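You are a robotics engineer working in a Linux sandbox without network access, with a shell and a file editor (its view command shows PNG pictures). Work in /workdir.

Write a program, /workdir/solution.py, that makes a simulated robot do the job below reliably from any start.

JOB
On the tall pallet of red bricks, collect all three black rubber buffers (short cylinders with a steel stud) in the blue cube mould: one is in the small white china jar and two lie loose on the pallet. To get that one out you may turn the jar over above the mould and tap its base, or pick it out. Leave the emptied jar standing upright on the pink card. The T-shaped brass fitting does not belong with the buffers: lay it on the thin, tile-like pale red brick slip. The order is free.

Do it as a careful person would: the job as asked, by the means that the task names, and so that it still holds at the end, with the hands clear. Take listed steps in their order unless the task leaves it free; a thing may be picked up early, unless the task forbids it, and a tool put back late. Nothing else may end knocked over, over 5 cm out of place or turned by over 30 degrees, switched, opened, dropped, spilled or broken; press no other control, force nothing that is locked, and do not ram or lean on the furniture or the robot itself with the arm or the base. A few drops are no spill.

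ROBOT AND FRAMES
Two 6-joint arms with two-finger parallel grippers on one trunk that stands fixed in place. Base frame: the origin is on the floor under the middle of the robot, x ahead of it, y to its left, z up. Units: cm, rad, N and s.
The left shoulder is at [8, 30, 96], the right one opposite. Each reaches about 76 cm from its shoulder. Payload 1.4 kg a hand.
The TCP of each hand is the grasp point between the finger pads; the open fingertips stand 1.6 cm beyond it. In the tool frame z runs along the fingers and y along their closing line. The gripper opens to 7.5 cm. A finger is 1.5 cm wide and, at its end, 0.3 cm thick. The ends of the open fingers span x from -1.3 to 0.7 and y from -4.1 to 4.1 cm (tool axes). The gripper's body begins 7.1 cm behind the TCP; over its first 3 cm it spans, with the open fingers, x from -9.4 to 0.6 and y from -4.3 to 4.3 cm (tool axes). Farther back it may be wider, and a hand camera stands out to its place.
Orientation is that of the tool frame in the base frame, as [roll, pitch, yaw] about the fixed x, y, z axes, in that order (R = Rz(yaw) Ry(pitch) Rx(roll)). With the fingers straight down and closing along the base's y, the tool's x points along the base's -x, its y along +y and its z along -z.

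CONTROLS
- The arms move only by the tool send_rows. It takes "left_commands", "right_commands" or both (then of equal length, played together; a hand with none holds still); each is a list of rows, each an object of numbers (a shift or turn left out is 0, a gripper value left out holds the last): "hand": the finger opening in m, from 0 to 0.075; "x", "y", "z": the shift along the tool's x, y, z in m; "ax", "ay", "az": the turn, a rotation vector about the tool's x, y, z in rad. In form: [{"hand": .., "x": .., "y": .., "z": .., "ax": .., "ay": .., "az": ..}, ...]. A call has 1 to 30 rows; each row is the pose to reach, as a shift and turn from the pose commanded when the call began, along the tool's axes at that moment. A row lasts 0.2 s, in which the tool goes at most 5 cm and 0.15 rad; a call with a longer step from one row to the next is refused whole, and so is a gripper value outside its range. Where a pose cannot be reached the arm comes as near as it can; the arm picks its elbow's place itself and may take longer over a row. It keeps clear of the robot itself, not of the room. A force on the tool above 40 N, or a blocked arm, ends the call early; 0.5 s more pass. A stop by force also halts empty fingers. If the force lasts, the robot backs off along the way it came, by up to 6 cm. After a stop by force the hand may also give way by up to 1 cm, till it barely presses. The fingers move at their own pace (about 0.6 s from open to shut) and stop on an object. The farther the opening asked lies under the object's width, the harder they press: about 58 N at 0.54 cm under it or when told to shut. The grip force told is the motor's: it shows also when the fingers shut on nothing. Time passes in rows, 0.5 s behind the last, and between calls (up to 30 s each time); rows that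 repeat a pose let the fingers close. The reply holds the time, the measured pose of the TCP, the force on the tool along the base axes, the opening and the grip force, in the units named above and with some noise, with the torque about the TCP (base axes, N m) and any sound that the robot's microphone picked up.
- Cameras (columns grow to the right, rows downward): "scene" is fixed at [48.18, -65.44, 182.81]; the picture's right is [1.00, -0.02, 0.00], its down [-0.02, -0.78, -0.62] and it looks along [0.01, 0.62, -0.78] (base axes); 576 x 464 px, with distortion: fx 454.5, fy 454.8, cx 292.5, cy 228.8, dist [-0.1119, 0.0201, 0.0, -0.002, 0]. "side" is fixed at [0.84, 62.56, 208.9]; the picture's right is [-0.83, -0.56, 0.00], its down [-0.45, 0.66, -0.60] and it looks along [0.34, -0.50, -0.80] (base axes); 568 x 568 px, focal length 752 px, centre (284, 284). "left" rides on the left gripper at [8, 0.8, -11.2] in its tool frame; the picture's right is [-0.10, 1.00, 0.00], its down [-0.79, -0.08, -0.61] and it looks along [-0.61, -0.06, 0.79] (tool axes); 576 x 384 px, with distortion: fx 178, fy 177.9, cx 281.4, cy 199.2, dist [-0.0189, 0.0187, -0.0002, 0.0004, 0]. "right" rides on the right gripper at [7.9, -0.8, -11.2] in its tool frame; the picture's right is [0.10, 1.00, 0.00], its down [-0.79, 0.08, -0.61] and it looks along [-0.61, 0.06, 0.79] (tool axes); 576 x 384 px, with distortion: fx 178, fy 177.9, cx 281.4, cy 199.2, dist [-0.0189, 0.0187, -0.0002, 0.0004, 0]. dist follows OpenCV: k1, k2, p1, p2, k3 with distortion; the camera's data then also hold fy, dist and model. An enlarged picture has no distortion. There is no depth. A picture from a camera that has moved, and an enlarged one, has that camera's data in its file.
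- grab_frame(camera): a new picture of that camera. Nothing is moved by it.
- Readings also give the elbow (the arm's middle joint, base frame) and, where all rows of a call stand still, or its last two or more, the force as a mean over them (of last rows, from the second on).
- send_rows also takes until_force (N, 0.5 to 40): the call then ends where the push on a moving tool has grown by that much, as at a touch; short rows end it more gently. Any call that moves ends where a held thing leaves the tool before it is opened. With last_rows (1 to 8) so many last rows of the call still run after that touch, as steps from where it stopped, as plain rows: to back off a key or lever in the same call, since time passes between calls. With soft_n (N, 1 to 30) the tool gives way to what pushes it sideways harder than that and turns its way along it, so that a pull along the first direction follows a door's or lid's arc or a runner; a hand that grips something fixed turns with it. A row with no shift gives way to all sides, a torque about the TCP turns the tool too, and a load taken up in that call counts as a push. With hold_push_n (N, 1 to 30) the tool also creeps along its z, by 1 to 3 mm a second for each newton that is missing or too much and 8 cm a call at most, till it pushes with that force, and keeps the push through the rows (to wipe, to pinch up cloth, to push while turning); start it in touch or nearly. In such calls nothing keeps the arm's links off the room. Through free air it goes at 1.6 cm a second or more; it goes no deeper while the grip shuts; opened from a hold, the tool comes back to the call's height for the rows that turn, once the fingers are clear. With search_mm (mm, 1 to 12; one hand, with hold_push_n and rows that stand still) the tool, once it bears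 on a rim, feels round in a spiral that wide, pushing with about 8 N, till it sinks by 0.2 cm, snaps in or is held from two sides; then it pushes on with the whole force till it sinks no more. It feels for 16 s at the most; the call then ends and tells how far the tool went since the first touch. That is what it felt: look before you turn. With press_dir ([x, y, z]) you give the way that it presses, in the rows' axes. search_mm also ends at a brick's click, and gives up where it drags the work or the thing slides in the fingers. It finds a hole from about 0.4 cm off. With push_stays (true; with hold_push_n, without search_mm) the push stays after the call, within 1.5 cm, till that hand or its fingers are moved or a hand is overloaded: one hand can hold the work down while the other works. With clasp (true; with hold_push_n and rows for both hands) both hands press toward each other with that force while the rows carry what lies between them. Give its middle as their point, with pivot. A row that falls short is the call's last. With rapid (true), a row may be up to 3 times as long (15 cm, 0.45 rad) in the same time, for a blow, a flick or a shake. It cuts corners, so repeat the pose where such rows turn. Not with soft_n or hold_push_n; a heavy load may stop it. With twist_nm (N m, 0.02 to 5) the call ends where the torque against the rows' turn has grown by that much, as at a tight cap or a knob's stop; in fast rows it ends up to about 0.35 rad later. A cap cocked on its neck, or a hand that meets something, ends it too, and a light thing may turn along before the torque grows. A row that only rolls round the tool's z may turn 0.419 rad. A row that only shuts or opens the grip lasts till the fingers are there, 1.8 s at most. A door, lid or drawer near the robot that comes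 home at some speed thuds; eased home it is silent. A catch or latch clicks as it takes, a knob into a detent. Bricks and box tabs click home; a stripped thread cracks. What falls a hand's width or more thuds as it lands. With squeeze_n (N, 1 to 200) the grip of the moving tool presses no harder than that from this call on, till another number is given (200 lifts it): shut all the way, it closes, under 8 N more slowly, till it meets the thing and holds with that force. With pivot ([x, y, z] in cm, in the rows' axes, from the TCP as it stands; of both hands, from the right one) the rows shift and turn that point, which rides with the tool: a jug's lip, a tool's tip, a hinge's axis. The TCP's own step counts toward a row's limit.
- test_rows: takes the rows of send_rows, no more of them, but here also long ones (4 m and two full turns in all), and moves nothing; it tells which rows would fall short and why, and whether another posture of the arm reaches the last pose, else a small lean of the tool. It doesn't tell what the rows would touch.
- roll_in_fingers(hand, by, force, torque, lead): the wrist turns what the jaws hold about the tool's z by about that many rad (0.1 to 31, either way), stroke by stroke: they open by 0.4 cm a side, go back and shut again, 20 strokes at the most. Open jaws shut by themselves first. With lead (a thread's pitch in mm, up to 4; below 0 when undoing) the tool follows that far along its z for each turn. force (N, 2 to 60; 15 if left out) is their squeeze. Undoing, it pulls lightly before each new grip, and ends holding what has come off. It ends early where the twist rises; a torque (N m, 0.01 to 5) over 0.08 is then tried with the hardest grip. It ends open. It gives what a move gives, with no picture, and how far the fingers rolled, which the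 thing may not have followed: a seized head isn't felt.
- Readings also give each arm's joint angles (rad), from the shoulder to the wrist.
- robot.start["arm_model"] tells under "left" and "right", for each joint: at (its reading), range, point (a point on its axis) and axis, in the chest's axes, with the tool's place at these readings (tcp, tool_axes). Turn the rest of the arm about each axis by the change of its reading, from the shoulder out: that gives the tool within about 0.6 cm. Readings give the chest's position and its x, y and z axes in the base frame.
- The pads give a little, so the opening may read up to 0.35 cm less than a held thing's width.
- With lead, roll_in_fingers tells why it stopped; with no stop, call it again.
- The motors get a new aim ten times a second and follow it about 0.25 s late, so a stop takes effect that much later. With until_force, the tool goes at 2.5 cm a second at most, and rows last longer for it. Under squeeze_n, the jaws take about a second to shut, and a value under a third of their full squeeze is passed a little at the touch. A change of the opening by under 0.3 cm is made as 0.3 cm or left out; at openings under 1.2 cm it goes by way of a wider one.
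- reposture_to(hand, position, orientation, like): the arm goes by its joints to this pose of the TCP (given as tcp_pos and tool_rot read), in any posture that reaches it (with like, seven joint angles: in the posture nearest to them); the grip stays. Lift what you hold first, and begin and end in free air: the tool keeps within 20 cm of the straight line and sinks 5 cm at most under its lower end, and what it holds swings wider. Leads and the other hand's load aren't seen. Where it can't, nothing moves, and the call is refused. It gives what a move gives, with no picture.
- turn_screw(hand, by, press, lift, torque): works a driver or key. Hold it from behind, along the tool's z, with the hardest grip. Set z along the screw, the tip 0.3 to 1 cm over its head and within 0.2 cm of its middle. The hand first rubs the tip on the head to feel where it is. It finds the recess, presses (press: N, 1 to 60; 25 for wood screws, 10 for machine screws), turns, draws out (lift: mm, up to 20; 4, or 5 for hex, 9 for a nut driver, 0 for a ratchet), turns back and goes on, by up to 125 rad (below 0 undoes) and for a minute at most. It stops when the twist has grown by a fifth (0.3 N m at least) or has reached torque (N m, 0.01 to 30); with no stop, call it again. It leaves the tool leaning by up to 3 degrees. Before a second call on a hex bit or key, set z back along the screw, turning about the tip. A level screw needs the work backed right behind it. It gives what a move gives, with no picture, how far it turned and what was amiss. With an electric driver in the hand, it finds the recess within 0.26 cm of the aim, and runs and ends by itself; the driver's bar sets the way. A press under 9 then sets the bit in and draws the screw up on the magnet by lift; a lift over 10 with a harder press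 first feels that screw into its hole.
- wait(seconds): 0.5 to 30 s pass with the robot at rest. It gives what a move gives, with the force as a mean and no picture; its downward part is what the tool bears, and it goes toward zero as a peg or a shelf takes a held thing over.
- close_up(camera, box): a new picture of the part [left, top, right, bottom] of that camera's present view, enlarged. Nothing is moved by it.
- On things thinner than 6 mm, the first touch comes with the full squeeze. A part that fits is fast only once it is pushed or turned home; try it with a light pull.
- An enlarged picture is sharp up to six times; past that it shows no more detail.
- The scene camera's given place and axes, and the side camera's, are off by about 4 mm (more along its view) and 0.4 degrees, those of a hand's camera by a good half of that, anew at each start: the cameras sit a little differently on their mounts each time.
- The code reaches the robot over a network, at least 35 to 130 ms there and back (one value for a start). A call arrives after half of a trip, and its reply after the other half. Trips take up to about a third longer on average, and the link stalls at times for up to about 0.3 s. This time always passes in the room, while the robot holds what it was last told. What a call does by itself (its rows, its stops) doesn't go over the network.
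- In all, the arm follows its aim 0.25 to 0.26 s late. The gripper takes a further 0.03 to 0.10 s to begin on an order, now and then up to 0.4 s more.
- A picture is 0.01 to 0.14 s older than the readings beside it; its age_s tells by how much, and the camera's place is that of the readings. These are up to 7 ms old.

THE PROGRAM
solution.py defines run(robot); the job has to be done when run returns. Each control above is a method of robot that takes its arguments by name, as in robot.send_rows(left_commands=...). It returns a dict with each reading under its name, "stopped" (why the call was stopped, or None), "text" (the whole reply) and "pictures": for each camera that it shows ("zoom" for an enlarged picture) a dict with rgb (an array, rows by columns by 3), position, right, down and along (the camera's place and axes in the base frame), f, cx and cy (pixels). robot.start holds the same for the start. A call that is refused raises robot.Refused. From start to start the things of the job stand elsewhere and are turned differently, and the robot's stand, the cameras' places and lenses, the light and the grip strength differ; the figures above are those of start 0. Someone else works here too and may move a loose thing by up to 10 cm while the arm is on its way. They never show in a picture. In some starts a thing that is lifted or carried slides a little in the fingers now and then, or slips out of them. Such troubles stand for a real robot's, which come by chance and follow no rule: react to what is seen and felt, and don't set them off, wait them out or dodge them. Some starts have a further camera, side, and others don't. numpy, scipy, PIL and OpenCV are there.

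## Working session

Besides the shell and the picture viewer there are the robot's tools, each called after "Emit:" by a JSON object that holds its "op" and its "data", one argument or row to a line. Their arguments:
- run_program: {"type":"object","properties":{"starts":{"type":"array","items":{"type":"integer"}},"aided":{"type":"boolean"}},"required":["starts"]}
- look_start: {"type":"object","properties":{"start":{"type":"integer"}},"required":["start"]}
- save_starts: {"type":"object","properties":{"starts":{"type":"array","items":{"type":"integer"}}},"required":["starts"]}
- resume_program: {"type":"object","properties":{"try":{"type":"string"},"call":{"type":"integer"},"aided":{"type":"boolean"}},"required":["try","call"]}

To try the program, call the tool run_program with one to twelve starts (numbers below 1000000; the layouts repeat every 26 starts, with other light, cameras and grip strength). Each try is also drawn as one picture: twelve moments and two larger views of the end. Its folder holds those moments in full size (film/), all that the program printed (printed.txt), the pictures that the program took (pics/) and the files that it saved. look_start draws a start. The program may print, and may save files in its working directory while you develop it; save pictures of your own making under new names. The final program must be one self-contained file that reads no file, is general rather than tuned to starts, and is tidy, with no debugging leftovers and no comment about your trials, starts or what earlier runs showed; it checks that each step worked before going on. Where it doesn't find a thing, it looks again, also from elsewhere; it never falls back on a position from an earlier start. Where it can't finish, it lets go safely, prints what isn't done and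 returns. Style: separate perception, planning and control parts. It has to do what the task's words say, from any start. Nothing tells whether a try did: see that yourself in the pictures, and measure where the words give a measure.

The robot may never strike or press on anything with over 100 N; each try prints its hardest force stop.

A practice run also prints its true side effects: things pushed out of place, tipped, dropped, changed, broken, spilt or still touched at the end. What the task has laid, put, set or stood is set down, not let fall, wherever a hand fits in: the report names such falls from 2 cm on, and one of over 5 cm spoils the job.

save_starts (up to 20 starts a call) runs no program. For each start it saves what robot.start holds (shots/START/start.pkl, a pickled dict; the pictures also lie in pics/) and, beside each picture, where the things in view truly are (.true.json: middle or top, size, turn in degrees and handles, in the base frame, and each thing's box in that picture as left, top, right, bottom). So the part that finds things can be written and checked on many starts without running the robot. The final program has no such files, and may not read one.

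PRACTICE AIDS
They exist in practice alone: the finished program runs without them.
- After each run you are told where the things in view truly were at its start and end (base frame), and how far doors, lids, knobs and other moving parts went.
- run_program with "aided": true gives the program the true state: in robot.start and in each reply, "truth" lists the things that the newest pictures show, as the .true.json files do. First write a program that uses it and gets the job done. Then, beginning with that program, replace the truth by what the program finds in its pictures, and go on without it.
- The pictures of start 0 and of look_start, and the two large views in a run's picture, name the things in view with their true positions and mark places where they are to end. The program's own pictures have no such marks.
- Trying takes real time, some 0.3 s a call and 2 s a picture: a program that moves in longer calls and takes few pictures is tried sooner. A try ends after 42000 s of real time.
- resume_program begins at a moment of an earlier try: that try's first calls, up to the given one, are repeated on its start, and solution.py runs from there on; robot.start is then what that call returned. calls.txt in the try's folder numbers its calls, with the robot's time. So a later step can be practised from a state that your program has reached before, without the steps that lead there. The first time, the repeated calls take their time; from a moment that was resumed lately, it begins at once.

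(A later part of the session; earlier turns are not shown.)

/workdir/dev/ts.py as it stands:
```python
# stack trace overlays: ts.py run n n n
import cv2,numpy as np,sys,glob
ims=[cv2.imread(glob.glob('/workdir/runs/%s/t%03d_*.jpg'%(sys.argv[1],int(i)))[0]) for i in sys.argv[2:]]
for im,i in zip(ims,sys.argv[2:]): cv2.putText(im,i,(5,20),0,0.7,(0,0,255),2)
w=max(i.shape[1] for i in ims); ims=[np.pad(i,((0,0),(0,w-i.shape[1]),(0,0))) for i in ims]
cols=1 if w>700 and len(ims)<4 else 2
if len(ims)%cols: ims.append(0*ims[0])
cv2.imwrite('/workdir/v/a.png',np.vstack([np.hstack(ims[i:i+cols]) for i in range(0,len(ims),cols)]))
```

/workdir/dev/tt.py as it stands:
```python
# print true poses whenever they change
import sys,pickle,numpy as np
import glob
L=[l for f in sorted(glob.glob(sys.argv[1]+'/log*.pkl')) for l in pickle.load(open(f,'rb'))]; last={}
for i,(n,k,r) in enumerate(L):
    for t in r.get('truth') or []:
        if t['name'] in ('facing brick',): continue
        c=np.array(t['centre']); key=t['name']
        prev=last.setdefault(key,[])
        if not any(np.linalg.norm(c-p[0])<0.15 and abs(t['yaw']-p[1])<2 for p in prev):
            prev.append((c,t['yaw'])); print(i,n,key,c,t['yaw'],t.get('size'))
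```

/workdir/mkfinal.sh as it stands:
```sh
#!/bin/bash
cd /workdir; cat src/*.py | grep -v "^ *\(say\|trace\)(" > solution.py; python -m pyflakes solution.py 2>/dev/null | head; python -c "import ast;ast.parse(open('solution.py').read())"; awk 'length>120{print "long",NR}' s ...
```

```bash
cd /workdir && cat src/30_perception.py src/60_control.py dev/debug.py
```

```text
# =============================================================================
# Perception
# =============================================================================

def white_balance(rgb):
    """Channel gains that make the commonest light, nearly grey colour of a picture grey."""
    pixels = cv2.blur(rgb, (5, 5)).reshape(-1, 3)[::3] + 1.0
    tints = np.log(pixels / pixels[:, 1:2])
    weights = pixels.min(1) ** 2 * (pixels.max(1) < 249)
    tint = np.zeros(3)
    for width in (0.15, 0.12, 0.09, 0.06, 0.05, 0.05):
        tint = np.average(tints, 0, weights * np.exp(-0.5 * ((tints - tint) ** 2).sum(1) / width ** 2) + 1e-9)
    return np.exp(tint.mean() - tint)


def ramp(value, low, high):
    return np.clip((value - low) / (high - low), 0, 1)


class View:
    """A picture with its camera as read, and its colour cues."""

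    def __init__(self, picture, gains, masks=(), offset=0.0):
        self.camera = pose(np.add(picture['position'], offset),
                           Rotation.from_matrix(np.c_[picture['right'], picture['down'],
                                                      picture['along']]).as_matrix())
        self.focal = np.array([picture['f'], picture.get('fy', picture['f'])])
        self.centre = np.array([picture['cx'], picture['cy']]) - 0.5
        self.lens = np.asarray(picture.get('dist', np.zeros(5)), float)
        self.rgb = picture['rgb']
        self.size = np.array(self.rgb.shape[1::-1])
        smooth = cv2.GaussianBlur(self.rgb.astype(np.float32), (0, 0), 0.7)
        red, green, blue = np.moveaxis(np.log(smooth * gains + 6).astype(np.float32), 2, 0)
        self.redness, self.yellowness, self.light = red - green, green - blue, blue
        self.redness += 0.12 * ((smooth[..., 0] > 247) & (smooth[..., 1] < 243))    # red is cut off there
        self.cues = {}
        self.screen = np.full(self.rgb.shape[:2], np.inf, np.float32)
        self.screen = self.screened(masks)

    def screened(self, bodies, camera=None):
        """For each pixel, the depth from which on the robot or one more convex body hides things."""
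        screen = self.screen.copy()
        for points in bodies:
            pixels, depth = self.project(points, camera)
            if (depth > 0.5).sum() > 2:
                outline = cv2.convexHull(np.clip(pixels[depth > 0.5], -9e3, 9e3).astype(np.int32))
                layer = cv2.fillConvexPoly(np.full_like(screen, np.inf), outline, float(depth.mean()))
                screen = np.minimum(screen, layer)
        return screen

    def behind(self, body):
        """This view with one more body in the way."""
        view = copy.copy(self)
        view.screen = self.screened([body])
        return view

    def cue(self, name):
        if name not in self.cues:
            r, y = self.redness, self.yellowness
            self.cues[name] = {
                'light': lambda: self.light,
                'dark': lambda: -self.light,
                'bright': lambda: np.exp(self.light + np.maximum(r + y, 0)),
                'grey': lambda: ramp(-np.hypot(r + 0.03, y + 0.03), -0.2, -0.1),
                'blue': lambda: ramp(-r - y, 0.2, 0.9),
                'pink': lambda: ramp(r - 1.3 * y, 0.1, 0.5) * ramp(r, 0.0, 0.15) * ramp(-y, -0.15, 0),
                'brass': lambda: ramp(y - r, 0.08, 0.38) * ramp(r, -0.05, 0.08),
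                'pale': lambda: (ramp(-y, -0.3, -0.2) * ramp(y, -0.02, 0.05) * ramp(r - y, -0.01, 0.05)
                                 * ramp(r, 0.08, 0.15)),
                'brick': lambda: ramp(r, 0.15, 0.22) * ramp(y, 0.0, 0.08) * ramp(r - y, -0.3, -0.2),
            }[name]()
        return self.cues[name]

    def project(self, points, camera=None):
        """Pixels and depths of points; the camera stands as read unless given."""
        camera = self.camera if camera is None else camera
        p = (points - camera[:3, 3]) @ camera[:3, :3]
        depth = p[..., 2]
        x, y = p[..., 0] / np.maximum(depth, 0.3), p[..., 1] / np.maximum(depth, 0.3)
        k1, k2, p1, p2, _ = self.lens
        r2 = np.minimum(x * x + y * y, 5.0)
        scale = 1 + r2 * (k1 + r2 * k2)
        bent = np.stack([x * scale + 2 * p1 * x * y + p2 * (r2 + 2 * x * x),
                         y * scale + 2 * p2 * x * y + p1 * (r2 + 2 * y * y)], -1)
        return bent * self.focal + self.centre, depth

    def shows(self, pixels, depth, screen=None):
        """Which points lie in the picture and are not hidden."""
        inside = (depth > 1) & np.all((pixels >= 2) & (pixels <= self.size - 3), -1)
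        index = np.clip(pixels, 0, self.size - 1).astype(int)
        return inside & (depth < (self.screen if screen is None else screen)[index[..., 1], index[..., 0]])

    def sample(self, name, pixels):
        flat = np.ascontiguousarray(pixels.reshape(-1, pixels.shape[-2], 2), np.float32)
        values = cv2.remap(self.cue(name), flat, None, cv2.INTER_LINEAR,
                           borderMode=cv2.BORDER_REPLICATE)
        return values.reshape(pixels.shape[:-1])


OUTLINE_SAMPLES = 56


def outline_samples(camera, thing):
    """Per part: outline points in the thing's frame, their pixels' outward normals, the part."""
    local = inverse(thing.pose) @ camera
    hulls = {}
    for index, part in enumerate(thing.shape.parts):
        p = (part.points - local[:3, 3]) @ local[:3, :3]
        if p[:, 2].min() < 1.0:
            return []
        if part.facing is None or unit(local[:3, 3] - part.points.mean(0)) @ part.facing > 0.1:
            flat = (1000 * p[:, :2] / p[:, 2:]).astype(np.float32)
            order = cv2.convexHull(flat, returnPoints=False)[:, 0]
            hulls[index] = flat[order], part.points[order], p[order, 2]
    samples = []
    for index, (flat, corners, depth) in hulls.items():
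        part = thing.shape.parts[index]
        edges = np.roll(flat, -1, 0) - flat
        lengths = np.linalg.norm(edges, axis=1)
        ends = np.cumsum(lengths)
        along = (np.arange(OUTLINE_SAMPLES) + 0.5) / OUTLINE_SAMPLES * ends[-1]
        i = np.searchsorted(ends, along)
        j = (i + 1) % len(flat)
        share = 1 - (ends[i] - along) / lengths[i]
        spots = flat[i] + edges[i] * share[:, None]
        share = share / depth[j] / (share / depth[j] + (1 - share) / depth[i])
        points = corners[i] + (corners[j] - corners[i]) * share[:, None]
        normals = unit(edges[i][:, ::-1] * [1, -1])
        keep = np.ones(OUTLINE_SAMPLES, bool)
        for rim in (hulls[other][0] for other in part.hidden_by if other in hulls):
            outward = unit((np.roll(rim, -1, 0) - rim)[:, ::-1] * [1, -1])
            keep &= np.einsum('nmk,mk->nm', spots[:, None] - rim, outward).max(1) > 60 / depth.mean()
        samples.append((points[keep], normals[keep], part))
    return samples


def unobstructed(points, eye, obstacles):
    """Which points are seen from the eye past the obstacles."""
    steps = np.arange(0.6, min(40, np.linalg.norm(eye - points[0]) - 3), 0.5)
    rays = points[:, None] + unit(eye - points)[:, None] * steps[:, None]
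    clear = np.ones(len(points), bool)
    for obstacle in obstacles:
        if obstacle.shape.height > 1 and (obstacle.distance(rays[::4, ::5]) < 2.0).any():
            clear &= obstacle.distance(rays).min(1) > 0.05
    return clear


def find_edges(view, cue, pixels, normals, reach):
    """Offsets along the normals, within reach (px), of the best falling edges; their strengths."""
    taps = np.linspace(-1, 1, 25)
    offsets = reach[:, None] * taps
    gap = np.maximum(1.5, reach / 12)[:, None]
    across = normals[:, None, ::-1] * [1, -1]

    def profile(at):
        spots = pixels[:, None] + normals[:, None] * at[..., None]
        return sum(view.sample(cue, spots + across * k) for k in (-1.2, 0, 1.2)) / 3

    inner, outer = profile(offsets - gap), profile(offsets + gap)
    contrast = inner - outer
    # Blur spreads an edge evenly in brightness, not in its logarithm.
    sign = {'light': 1, 'dark': -1}.get(cue)
    fall = sign * (np.exp(sign * inner) - np.exp(sign * outer)) if sign else contrast
    peak = (fall[:, 1:-1] >= fall[:, :-2]) & (fall[:, 1:-1] >= fall[:, 2:])
    merit = np.where(peak, np.sqrt(np.maximum(contrast[:, 1:-1], 0)), 0) * np.exp(-0.7 * taps[1:-1] ** 2)
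    rows, best = np.arange(len(pixels)), merit.argmax(1) + 1
    a, b, c = fall[rows, best - 1], fall[rows, best], fall[rows, best + 1]
    fine = np.clip(0.5 * (a - c) / np.minimum(a - 2 * b + c, -1e-6), -0.5, 0.5)
    return offsets[rows, best] + fine * reach / 12, np.where(merit.max(1) > 0, contrast[rows, best], 0)


@dataclass
class Sight:
    """Pictures taken by one camera from one place.

    mount is the pose, as read, of what carries the camera; the true one is
    nudged(mount, error).
    """
    views: list
    mount: np.ndarray
    error: np.ndarray = field(default_factory=lambda: np.zeros(6))

    def camera(self, view, error=None):
        return nudged(self.mount, self.error if error is None else error) @ inverse(self.mount) @ view.camera


MIN_CONTRAST, MIN_SEEN, MIN_SUPPORT = 0.16, 0.35, 0.66
COARSE_TO_FINE = (2.0, 1.4, 1.0, 0.7, 0.5, 0.35, 0.35)


def fit_outlines(sight, things, spreads, camera_spread=np.zeros(6), reaches=COARSE_TO_FINE,
                 obstacles=()):
    """Move the things and the camera till the things' outlines lie on edges of the pictures.

    Each spread holds six standard deviations about the present pose, 0 for fixed.
    Updates the things and the sight's error.
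    """
    scale = np.concatenate([camera_spread] + list(spreads)).reshape(-1, 6)
    free = np.argwhere(scale > 0)
    state = np.zeros_like(scale)
    first_error, first_poses = sight.error.copy(), [thing.pose for thing in things]

    def pixels_of(view, k, points, at):
        camera = sight.camera(view, first_error + at[0] * scale[0])
        return view.project(apply(nudged(first_poses[k], at[k + 1] * scale[k + 1]), points), camera)

    for reach in reaches:
        slopes, gaps, widths, weights = [], [], [], []
        found, seen, total = np.zeros((3, len(things)))
        for view, (k, thing) in itertools.product(sight.views, enumerate(things)):
            camera = sight.camera(view)
            samples = outline_samples(camera, thing)
            if not samples:
                continue
            points, normals = (np.concatenate([s[i] for s in samples]) for i in (0, 1))
            cues = np.array([part.cue for rim, _, part in samples for _ in rim])
            worth = np.array([part.weight for rim, _, part in samples for _ in rim])
            pixels, depth = pixels_of(view, k, points, state)
            shown = view.shows(pixels, depth)
            if shown.any():
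                others = [o for o in obstacles if o is not thing]
                shown &= unobstructed(apply(thing.pose, points), camera[:3, 3], others)
            total[k] = max(worth.sum(), 0.6 * OUTLINE_SAMPLES)
            if shown.sum() < 4:
                continue
            points, normals, cues, worth, pixels = (a[shown] for a in (points, normals, cues, worth, pixels))
            px_per_cm = view.focal[0] / depth[shown]
            window = np.maximum(2.5, min(reach, 0.6 * thing.shape.radius) * px_per_cm)
            offset, strength = np.zeros((2, len(points)))
            for cue in set(cues):
                m = cues == cue
                offset[m], strength[m] = find_edges(view, cue, pixels[m], normals[m], window[m])
            good = (strength > MIN_CONTRAST) & view.shows(pixels + normals * offset[:, None], depth[shown])
            noise = np.hypot(0.5, 0.04 * px_per_cm)
            if worth.sum() >= 0.8 * seen[k]:
                seen[k], found[k] = worth.sum(), worth[good & (np.abs(offset) < np.hypot(1.2, 0.17 * px_per_cm))].sum()
            slope = np.zeros((len(points), len(free)))
            for column, (row, axis) in enumerate(free):
                if row in (0, k + 1):
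                    at = state.copy()
                    at[row, axis] += 1e-3
                    slope[:, column] = ((pixels_of(view, k, points, at)[0] - pixels) * normals).sum(1) * 1e3
            slopes.append((slope / noise[:, None])[good])
            gaps.append((offset / noise)[good])
            widths.append(np.maximum(1.5, 0.25 * window / noise)[good])
            weights.append(0.3 * ramp(strength, 0, 2.5 * MIN_CONTRAST)[good])
        if slopes and len(free):
            slope, gap, width, weight = map(np.concatenate, (slopes, gaps, widths, weights))
            now, step = state[tuple(free.T)], np.zeros(len(free))
            for widen in (2, 1, 1, 1):
                w = weight / (1 + ((gap - slope @ step) / (widen * width)) ** 2) ** 2 * (1.5 / width)
                step = np.linalg.solve(slope.T @ (slope * w[:, None]) + np.eye(len(free)),
                                       slope.T @ (w * gap) - now)
            state[tuple(free.T)] = now + step
        sight.error = first_error + state[0] * scale[0]
        for k, thing in enumerate(things):
            thing.pose = nudged(first_poses[k], state[k + 1] * scale[k + 1])
            thing.seen, thing.support = seen[k] / max(total[k], 1), found[k] / max(seen[k], 1)


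# =============================================================================
# Control
# =============================================================================

BRISK, GENTLE = (3.5, 0.12), (1.0, 0.04)    # most that a row shifts and turns
ROWS_PER_CALL = 30
PLAY = np.array([0.2, 0.5, 0.45, 0.35, 0.3, 0.3]) * DEG     # by which friction holds each joint back
SAG_LIMIT = 1.3 * DEG
FULL_OPENING = 7.5
FIXED_CAMERA_SPREAD = np.r_[[0.5] * 3, [0.5 * DEG] * 3]


def photograph(robot, camera, gains, masks=(), offset=0.0, focus=None, radius=0.0):
    """A camera's whole view, and an enlarged one of a ball about a point if that is in it."""
    views = [View(robot.grab_frame(camera=camera)['pictures'][camera], gains, masks, offset)]
    if focus is not None:
        (pixel,), (depth,) = views[0].project(focus[None])
        half = max(radius * views[0].focal[0] / max(depth, 5.0), 40)
        low, high = np.maximum(pixel - half, 0), np.minimum(pixel + half, views[0].size)
        if depth > 1 and (high - low).min() > half:
            reply = robot.close_up(camera=camera, box=[int(v) for v in (*low, *high)])
            views.append(View(reply['pictures']['zoom'], gains, masks, offset))
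    return views


def rows_through(poses, pace):
    """Poses along a path, one for each row, that start and end slowly."""
    steps = np.array([difference(b, a) for a, b in zip(poses, poses[1:])])
    lengths = np.maximum(np.linalg.norm(steps[:, :3], axis=1) / pace[0],
                         np.linalg.norm(steps[:, 3:], axis=1) / pace[1])
    marks = np.r_[0, np.cumsum(lengths + 1e-6)]
    shares = np.linspace(0, 1, int(np.ceil(1.3 * marks[-1])) + 1)[1:]
    shares -= 0.3 * np.sin(2 * np.pi * shares) / (2 * np.pi)
    places = np.minimum(np.interp(shares * marks[-1], marks, np.arange(len(marks))), len(steps) - 1e-9)
    return [nudged(poses[int(at)], steps[int(at)] * (at % 1)) for at in places]


def rows_within_limits(start, aims):
    """The aims, with more of them put in where a step is too long for one row."""
    rows = []
    for last, aim in zip([start, *aims], aims):
        step = difference(aim, last)
        count = int(max(np.linalg.norm(step[:3]) / 4.8, np.linalg.norm(step[3:]) / 0.145)) + 1
        rows += [nudged(last, step * (k + 1) / count) for k in range(count)]
    return rows


class Arm:
    """One arm with its hand and camera. Poses given to it are true ones, as the camera tells them."""

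    def __init__(self, robot, side):
        start = robot.start
        self.robot, self.side = robot, side
        self.kinematics = Kinematics(start['arm_model'][side], np.array(start['chest position']))
        self.gains = white_balance(start['pictures'][side]['rgb'])
        self.note(start)
        self.aim = self.reading
        self.lead = np.zeros(6)     # the share of each joint's aim that only overcomes friction
        self.error = np.zeros(6)    # true less read pose, in axes that turn with the arm's base
        self.camera_offset = np.zeros(3)    # from its given place, in the tool frame
        self.looked_from = None
        self.load = None
        self.way = None             # by which the hand has come down among the things

    def note(self, reply):
        self.reading = pose(reply[f'{self.side}_tcp_pos'],
                            Rotation.from_euler('xyz', reply[f'{self.side}_tool_rot']).as_matrix())
        self.opening = reply[f'{self.side}_gripper_width']

    def corrected(self, tools, sign):
        swing = about(2, self.kinematics.bearing(tools[..., :3, 3]))
        R = swing @ turn(sign * self.error[3:]) @ np.swapaxes(swing, -1, -2)
        return pose(tools[..., :3, 3] + sign * swing @ self.error[:3], R @ tools[..., :3, :3])

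    def as_read(self, tools):
        return self.corrected(tools, -1)

    @property
    def tool(self):
        return self.corrected(self.reading, 1)

    def station(self, bearing, reach, height, tilt):
        """A tool pose that looks outward along a bearing from the arm's base; the tilt is in degrees."""
        return pose(self.kinematics.base * [1, 1, 0] + about(2, bearing) @ [reach, 0, height],
                    tool_axes(bearing, tilt * DEG))

    def send(self, aims, opening=None, **options):
        """Play rows; False if the call was cut short."""
        rows = []
        for aim in aims:
            step = inverse(self.aim) @ aim
            rows.append(dict(zip(('x', 'y', 'z', 'ax', 'ay', 'az'),
                                 map(float, np.r_[step[:3, 3] / 100, turn_of(step[:3, :3])]))))
            if opening is not None:
                rows[-1]['hand'] = opening / 100
        reply = self.robot.send_rows(**{f'{self.side}_commands': rows}, **options)
        self.note(reply)
        played = not reply['stopped'] and ('out of reach' not in reply['text'] or aims[-1] is self.aim)
        self.aim = aims[-1]
        if not played:
            self.reckon_afresh()
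        return played

    def reckon_afresh(self):
        """Take the arm to be commanded to where it is."""
        self.aim, self.lead = self.reading, np.zeros(6)

    def follow(self, tools, pace=GENTLE, opening=None):
        """Move through poses, aiming beyond them by what the joints lose to friction and weight."""
        goals = np.array(rows_through([self.reading, *self.as_read(np.array(tools))], pace))
        now, aimed = self.kinematics.joints(np.array([self.reading, self.aim]))[0]
        angles = self.kinematics.joints(goals)[0]
        sag, leads = np.clip(aimed - now - self.lead, -SAG_LIMIT, SAG_LIMIT), []
        for step in np.diff(angles, axis=0, prepend=now[None]):
            self.lead = np.clip(self.lead + 4 * step, -PLAY, PLAY)
            leads.append(self.lead + sag)
        aims = rows_within_limits(self.aim, self.kinematics.nearest(angles + leads))
        return all(self.send(aims[i:i + ROWS_PER_CALL], opening) for i in range(0, len(aims), ROWS_PER_CALL))

    def pause(self):
        self.note(self.robot.wait(seconds=1.0))

    def set_fingers(self, opening, **options):
        self.send([self.aim] * 2, opening, **options)

    def hand_pieces(self):
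        return [apply(self.reading, block) for block in hand_blocks(self.opening)]

    def pieces(self):
        """Convex pieces of the arm and the hand, which hide things from the fixed cameras."""
        joints = self.kinematics.place(self.kinematics.joints(self.reading)[0])[1]
        ball = LINK_RADIUS * lathe([(0.7, -1.1), (1.3, 0), (0.7, 1.1)], 8)
        return self.hand_pieces() + [np.r_[a + ball, b + ball] for a, b in zip(joints, joints[1:])]

    def calibrate_camera(self):
        """Measure where the camera sits on the hand; the fingers have to be open."""
        view = photograph(self.robot, self.side, self.gains, focus=self.reading[:3, 3], radius=5.5)[-1]
        self.camera_offset = mounting_error(view, self.reading, self.opening)
        say('camera offset', self.side, self.camera_offset)

    def sight(self, focus=None):
        """Pictures from the hand, and how far off the hand's pose may be in them."""
        point = None if focus is None else apply(self.reading @ inverse(self.tool), focus.middle[None])[0]
        radius = focus and focus.shape.radius + 2.5
        offset = self.reading[:3, :3] @ self.camera_offset
        views = photograph(self.robot, self.side, self.gains, self.hand_pieces(), offset, point, radius)
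        spread = np.r_[[1.0] * 3, [3.5 * DEG] * 3]
        if self.looked_from is not None:
            moved = difference(self.reading, self.looked_from)
            spread *= min(0.6, 0.2 + 0.015 * np.linalg.norm(moved[:3]) + 0.2 * np.linalg.norm(moved[3:]))
        return Sight(views, self.reading, difference(self.tool, self.reading)), spread

    def adopt(self, sight):
        """Take over the pose error that was found in a sight."""
        swing = about(2, self.kinematics.bearing(self.reading[:3, 3]))
        self.error = (sight.error.reshape(2, 3) @ swing).ravel()
        self.looked_from = self.reading




# ---- development only ----
import pickle, time
np.set_printoptions(precision=2, suppress=True, linewidth=200)
_N = [0]; _LOG = []; _OUT = open('trace.txt', 'w'); _ROBOT = [None]
def _name(s): return s.name + ('' if s.usual is None else str(TOPPLED[s.usual].index(s) + 1))
def say(*a):
    print(*a, file=_OUT, flush=True)
def trace(tag, job, arm, sight, focus):
    _N[0] += 1
    ims = []
    for view in sight.views:
        im = view.rgb.copy(); m = np.isfinite(view.screen); im[m] = im[m] * 0.75 + np.array([0, 50, 0])
        cam = sight.camera(view)
        for t in job.world.things:
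            for pts, n, cue in outline_samples(cam, t):
                for p in view.project(apply(t.pose, pts), cam)[0]:
                    if abs(p).max() < 1e4: cv2.circle(im, (int(p[0] + .5), int(p[1] + .5)), 1, (255, 0, 0) if t.support > .66 else (255, 255, 0), -1)
        if job.world.stack and view is sight.views[0]:
            P = apply(job.world.stack.pose, np.r_[np.linspace([22, 0, 11.2], [0, 0, 11.2], 12), np.linspace([0, 0, 11.2], [0, -45, 11.2], 24), np.linspace([0, 0, 11.2], [0, 0, 0], 6)])
            px, d = view.project(P, cam)
            for p in px[d > 1]:
                if abs(p).max() < 1e4: cv2.circle(im, (int(p[0]), int(p[1])), 2, (0, 255, 255), -1)
        if arm:
            for p in view.project(apply(arm.reading, finger_points(arm.opening)[np.r_[:15, 70:85]]))[0]: cv2.circle(im, (int(p[0] + .5), int(p[1] + .5)), 1, (0, 255, 0), -1)
            im = im[::-1, ::-1]
        ims.append(cv2.resize(im, None, fx=384 / im.shape[0], fy=384 / im.shape[0], interpolation=cv2.INTER_AREA))
    cv2.imwrite('t%03d_%s.jpg' % (_N[0], tag), np.hstack(ims)[..., ::-1])
    say('#%d' % _N[0], tag, arm and arm.side[0], arm and 'tcp %s err %s' % (arm.tool[:3, 3].round(1), (arm.error / [1, 1, 1, DEG, DEG, DEG]).round(1)),
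        ' '.join('%s%s:%.1f/%.2f' % ('*' if t is focus else '', _name(t.shape)[:3] + _name(t.shape)[len(t.shape.name):], t.seen, t.support) for t in job.world.things if t.seen > 0), focus.place if focus else '')
_send = Arm.send
def _send2(self, aims, opening=None, **o):
    ok = _send(self, aims, opening, **o)
    r = _ROBOT[0].last
    extra = [l for l in r['text'].split('\n') if not l.startswith(('clock', 'left_', 'right_', 'chest', 'left joints', 'right joints', 'truth'))]
    say('   send %d t=%.1f rows %d' % (_ROBOT[0].n, r['clock'], len(aims)), self.side[0], 'aim-read', difference(aims[-1], self.reading) / [1, 1, 1, DEG, DEG, DEG], 'F', r[self.side + '_force'], 'w', self.opening, r[self.side + '_finger_force'], '' if ok else 'NOT ARRIVED', r['stopped'] or '', ' | '.join(extra)[:300])
    return ok
Arm.send = _send2
_follow = Arm.follow
def _follow2(self, tools, *a, **k):
    ok = _follow(self, tools, *a, **k)
    say('      miss', difference(self.tool, tools[-1]) / [1, 1, 1, DEG, DEG, DEG])
    return ok
Arm.follow = _follow2
class _Spy:
    def __init__(s, robot): s.robot = robot; s.n = 0; s.start = robot.start; s.Refused = robot.Refused
    def __getattr__(s, name):
        def call(**k):
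            r = getattr(s.robot, name)(**k); s.n += 1; s.last = r
            _LOG.append((name, k, r))
            return r
        return call
_run = run
def run(robot):
    _ROBOT[0] = _Spy(robot); _LOG.append(('start', {}, robot.start))
    try: _run(_ROBOT[0])
    finally:
        for i in range(0, len(_LOG), 70): pickle.dump(_LOG[i:i + 70], open('log%02d.pkl' % (i // 70), 'wb'))
_observe = World.observe
def _observe2(self, sight, spread, focus=None):
    _LOG.append(('state', {}, dict(n=_N[0] + 1, things=[(_name(t.shape), t.pose, t.spread, t is focus) for t in self.things], stack=self.stack and self.stack.pose,
                 error=sight.error, spread=spread, mount=sight.mount, screens=[cv2.imencode('.png', np.minimum(v.screen, 250).astype(np.uint8))[1] for v in sight.views])))
    return _observe(self, sight, spread, focus)
World.observe = _observe2
```

```bash
cd /workdir && ./mkfinal.sh && cp solution.py dev/final_023.py && cp -r src dev/src_023 && python dev/tt.py runs/023_start141 | cut -c1-220 | head -80; python dev/ts.py 023_start141 10 12 13 14
```

```text
1880 solution.py
0 start rubber buffer [ 50.3 -12.9  97.7] 95.0 [3.9, 3.9, 4.8]
0 start empty cube mould [47.6 -0.1 99.9] 9.0 [11.6, 11.6, 10.8]
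0 start rubber buffer [45.3 25.7 96.9] 173.0 [3.9, 3.9, 4.8]
0 start rubber buffer [53.4 25.1 96.9] -130.0 [3.9, 3.9, 4.8]
0 start sugar bowl [ 50.3 -12.9  97.7] 95.0 [8.9, 8.9, 6.5]
0 start index card [ 51.1 -28.7  94.6] -70.0 [12.7, 7.6, 0.2]
0 start brass tee [44.6 15.5 95.5] 113.0 [4.7, 3.4, 2.1]
0 start brick slip [ 69.5  -2.6 106.6] 157.0 [20.0, 11.2, 1.8]
32 send_rows brass tee [ 44.8  15.4 103.6] 112.0 [4.7, 3.4, 2.1]
33 send_rows brass tee [ 63.9  -2.6 112.8] 116.0 [4.7, 3.4, 2.1]
37 send_rows brass tee [ 64.   -2.5 108.5] 116.0 [4.7, 3.4, 2.1]
```

View /workdir/v/a.png

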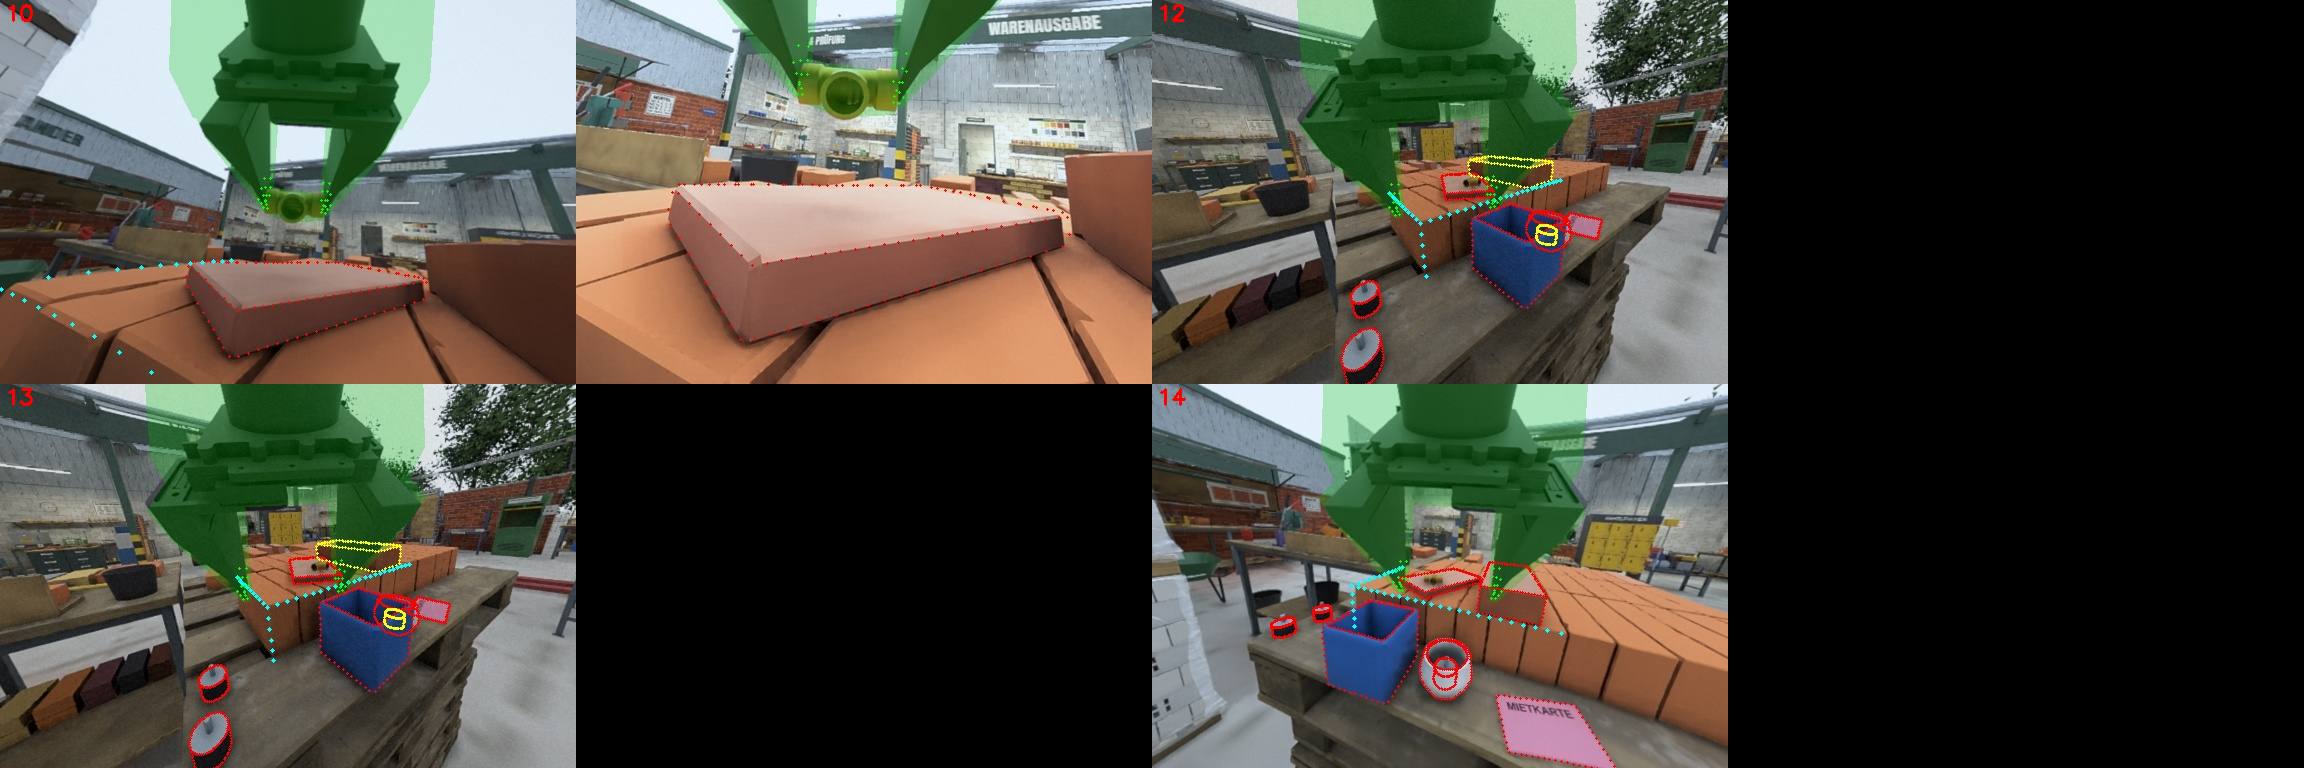

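```bash
cd /workdir && grep -v "^   " runs/023_start141/trace.txt | cut -c1-230 | head -50
```

```text
#1 overview None None mou:1.0/0.71 jar:1.0/0.97 sli:1.0/0.92 thi:1.0/0.83 car:1.0/1.00 tee:0.8/0.90 buf:1.0/0.95 buf:1.0/0.81 
camera offset left [-0.15  0.   -0.01]
camera offset right [ 0.06  0.22 -0.28]
#2 overview None None mou:1.0/0.74 jar:1.0/0.97 buf:0.7/0.73 sli:1.0/0.94 thi:1.0/0.84 car:1.0/1.00 tee:0.8/0.91 buf:1.0/0.93 buf:0.8/0.92 
#3 look l tcp [ 39.1  15.8 116.7] err [ 0.3 -0.5  0.6  1.1 -0.7 -0.7] mou:1.0/0.96 jar:0.5/0.85 sli:1.0/0.90 thi:0.4/0.52 car:0.8/1.00 tee:1.0/0.98 buf:0.5/0.98 buf:1.0/0.92 
#4 survey l tcp [ 39.1  15.8 116.7] err [ 0.3 -0.5  0.6  1.1 -0.7 -0.7] mou:1.0/0.96 jar:0.5/0.85 sli:1.0/0.90 thi:0.4/0.52 car:0.8/1.00 tee:1.0/0.98 buf:0.5/0.98 buf:1.0/0.92 
#5 look r tcp [ 40.5 -18.7 114.4] err [ 0.  -1.9 -1.6  2.   7.2 -0.1] mou:0.9/0.74 jar:1.0/0.94 buf:0.3/0.85 sli:0.8/0.92 thi:0.4/0.37 car:1.0/1.00 tee:0.6/1.00 buf:1.0/0.91 buf:0.8/0.86 
#6 survey r tcp [ 40.5 -18.7 114.4] err [ 0.  -1.9 -1.6  2.   7.2 -0.1] mou:0.9/0.74 jar:1.0/0.94 buf:0.3/0.85 sli:0.8/0.92 car:1.0/1.00 tee:0.6/1.00 buf:1.0/0.91 buf:0.8/0.86 thi:0.4/0.37 
lacking []
choose tee [45.42 15.29 94.5 ] right 1 cost 1.6 [ 3.15 49.16  0.76]
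#7 look r tcp [ 45.1  14.  104. ] err [-0.5 -2.9 -2.8 -0.2  7.7  0.5] mou:0.1/0.60 sli:0.1/0.73 *tee:1.0/0.97 buf:1.0/0.80 buf:1.0/0.68 [45.39 15.4  94.5 ]
refined 1.7 0.3 [ 6.77 48.48  0.46]
#8 look r tcp [44.5 15.1 99.3] err [-0.8 -2.7 -2.7 -0.3  7.9  0.1] mou:0.2/0.67 *tee:1.0/0.99 buf:1.0/0.90 buf:0.7/0.90 [45.46 15.49 94.5 ]
#9 look r tcp [44.8 15.2 96.6] err [-0.9 -2.8 -2.6  0.2  7.4  0.4] mou:0.1/0.67 *tee:1.0/0.99 buf:0.8/0.98 buf:0.4/1.00 [45.49 15.48 94.5 ]
at grip, off [ 0.02 -0.03  0.22]
gripped 4.58
release cost 1.4 [ 2.4   0.41  3.45 21.21 -1.44  0.    0.7   0.01]
held [-0.09  0.03 -0.07 -1.65  2.68  3.23] 4.58
#10 look r tcp [ 64.2  -3.1 113.6] err [ 0.5 -1.9 -3.8  1.6  7.3  1.1] *sli:1.0/0.87 [ 69.79  -3.06 105.7 ]
release cost 1.0 [ 2.1   0.32  2.92 17.12  1.92  0.    0.7   0.17]
LOST tee [ 64.28  -3.04 114.07] 0.0
SETBACK place it slipped out of the fingers
SETBACK transfer the tee is not in its place
#11 overview None None mou:1.0/0.72 jar:1.0/0.97 buf:0.7/0.73 sli:1.0/0.94 car:1.0/1.00 buf:1.0/0.93 buf:0.8/0.90 thi:1.0/0.80 
#12 look l tcp [ 39.4  16.7 115.6] err [ 0.3 -0.5  0.6  1.1 -0.7 -0.7] mou:1.0/0.93 jar:0.4/0.85 sli:0.8/0.86 car:0.8/1.00 buf:0.9/0.97 buf:1.0/0.92 thi:0.4/0.58 
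#13 survey l tcp [ 39.4  16.7 115.6] err [ 0.3 -0.5  0.6  1.1 -0.7 -0.7] mou:1.0/0.93 jar:0.4/0.85 sli:0.8/0.86 car:0.8/1.00 buf:0.9/0.97 buf:1.0/0.92 thi:0.4/0.58 
#14 look r tcp [ 39.4 -17.3 117.9] err [ 0.  -2.1 -1.9  1.6  6.9  0.3] mou:1.0/0.79 jar:1.0/0.92 buf:0.3/0.93 sli:0.9/0.94 car:0.9/0.98 buf:1.0/0.93 buf:1.0/0.89 thi:0.7/0.73 
#15 survey r tcp [ 39.4 -17.3 117.9] err [ 0.  -2.1 -1.9  1.6  6.9  0.3] mou:1.0/0.79 jar:1.0/0.92 buf:0.3/0.93 sli:0.9/0.94 car:0.9/0.98 buf:1.0/0.93 buf:1.0/0.89 thi:0.7/0.73 
#16 overview None None mou:1.0/0.81 jar:0.7/0.91 buf:0.4/0.97 sli:1.0/0.92 car:0.9/1.00 buf:1.0/0.94 buf:1.0/0.93 thi:1.0/0.85 
#17 look l tcp [ 39.6  32.9 119.7] err [-0.1 -0.2  0.5  0.9 -1.2 -0.6] mou:0.4/0.96 sli:1.0/0.85 buf:1.0/0.98 buf:1.0/0.94 thi:0.7/0.84 
#18 survey l tcp [ 39.6  32.9 119.7] err [-0.1 -0.2  0.5  0.9 -1.2 -0.6] mou:0.4/0.96 sli:1.0/0.85 buf:1.0/0.98 buf:1.0/0.94 thi:0.7/0.84 
#19 look r tcp [ 41.2 -31.7 119.6] err [ 1.  -1.2 -2.1  2.   7.1  0.6] mou:0.4/0.94 jar:1.0/0.92 buf:0.3/0.85 sli:0.9/0.88 car:1.0/1.00 thi:0.8/0.72 
#20 survey r tcp [ 41.2 -31.7 119.6] err [ 1.  -1.2 -2.1  2.   7.1  0.6] mou:0.4/0.94 jar:1.0/0.92 buf:0.3/0.85 sli:0.9/0.88 car:1.0/1.00 thi:0.8/0.72 
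#21 look l tcp [ 30.4   5.2 120.2] err [ 0.5 -0.8  0.7  1.5 -0.6 -0.6] mou:1.0/0.95 jar:0.6/0.87 sli:1.0/0.92 car:1.0/1.00 thi:0.6/0.73 
#22 survey l tcp [ 30.4   5.2 120.2] err [ 0.5 -0.8  0.7  1.5 -0.6 -0.6] mou:1.0/0.95 jar:0.6/0.87 sli:1.0/0.92 car:1.0/1.00 thi:0.6/0.73 
#23 look r tcp [ 29.6  -8.2 119.9] err [-0.9 -2.2 -2.   1.   7.1 -0.1] mou:1.0/0.87 jar:1.0/0.83 buf:0.3/0.84 sli:1.0/0.92 buf:1.0/0.92 buf:1.0/0.92 thi:0.9/0.88 
#24 survey r tcp [ 29.6  -8.2 119.9] err [-0.9 -2.2 -2.   1.   7.1 -0.1] mou:1.0/0.87 jar:1.0/0.83 buf:0.3/0.84 sli:1.0/0.92 buf:1.0/0.92 buf:1.0/0.92 thi:0.9/0.88 
lacking ['tee']
```

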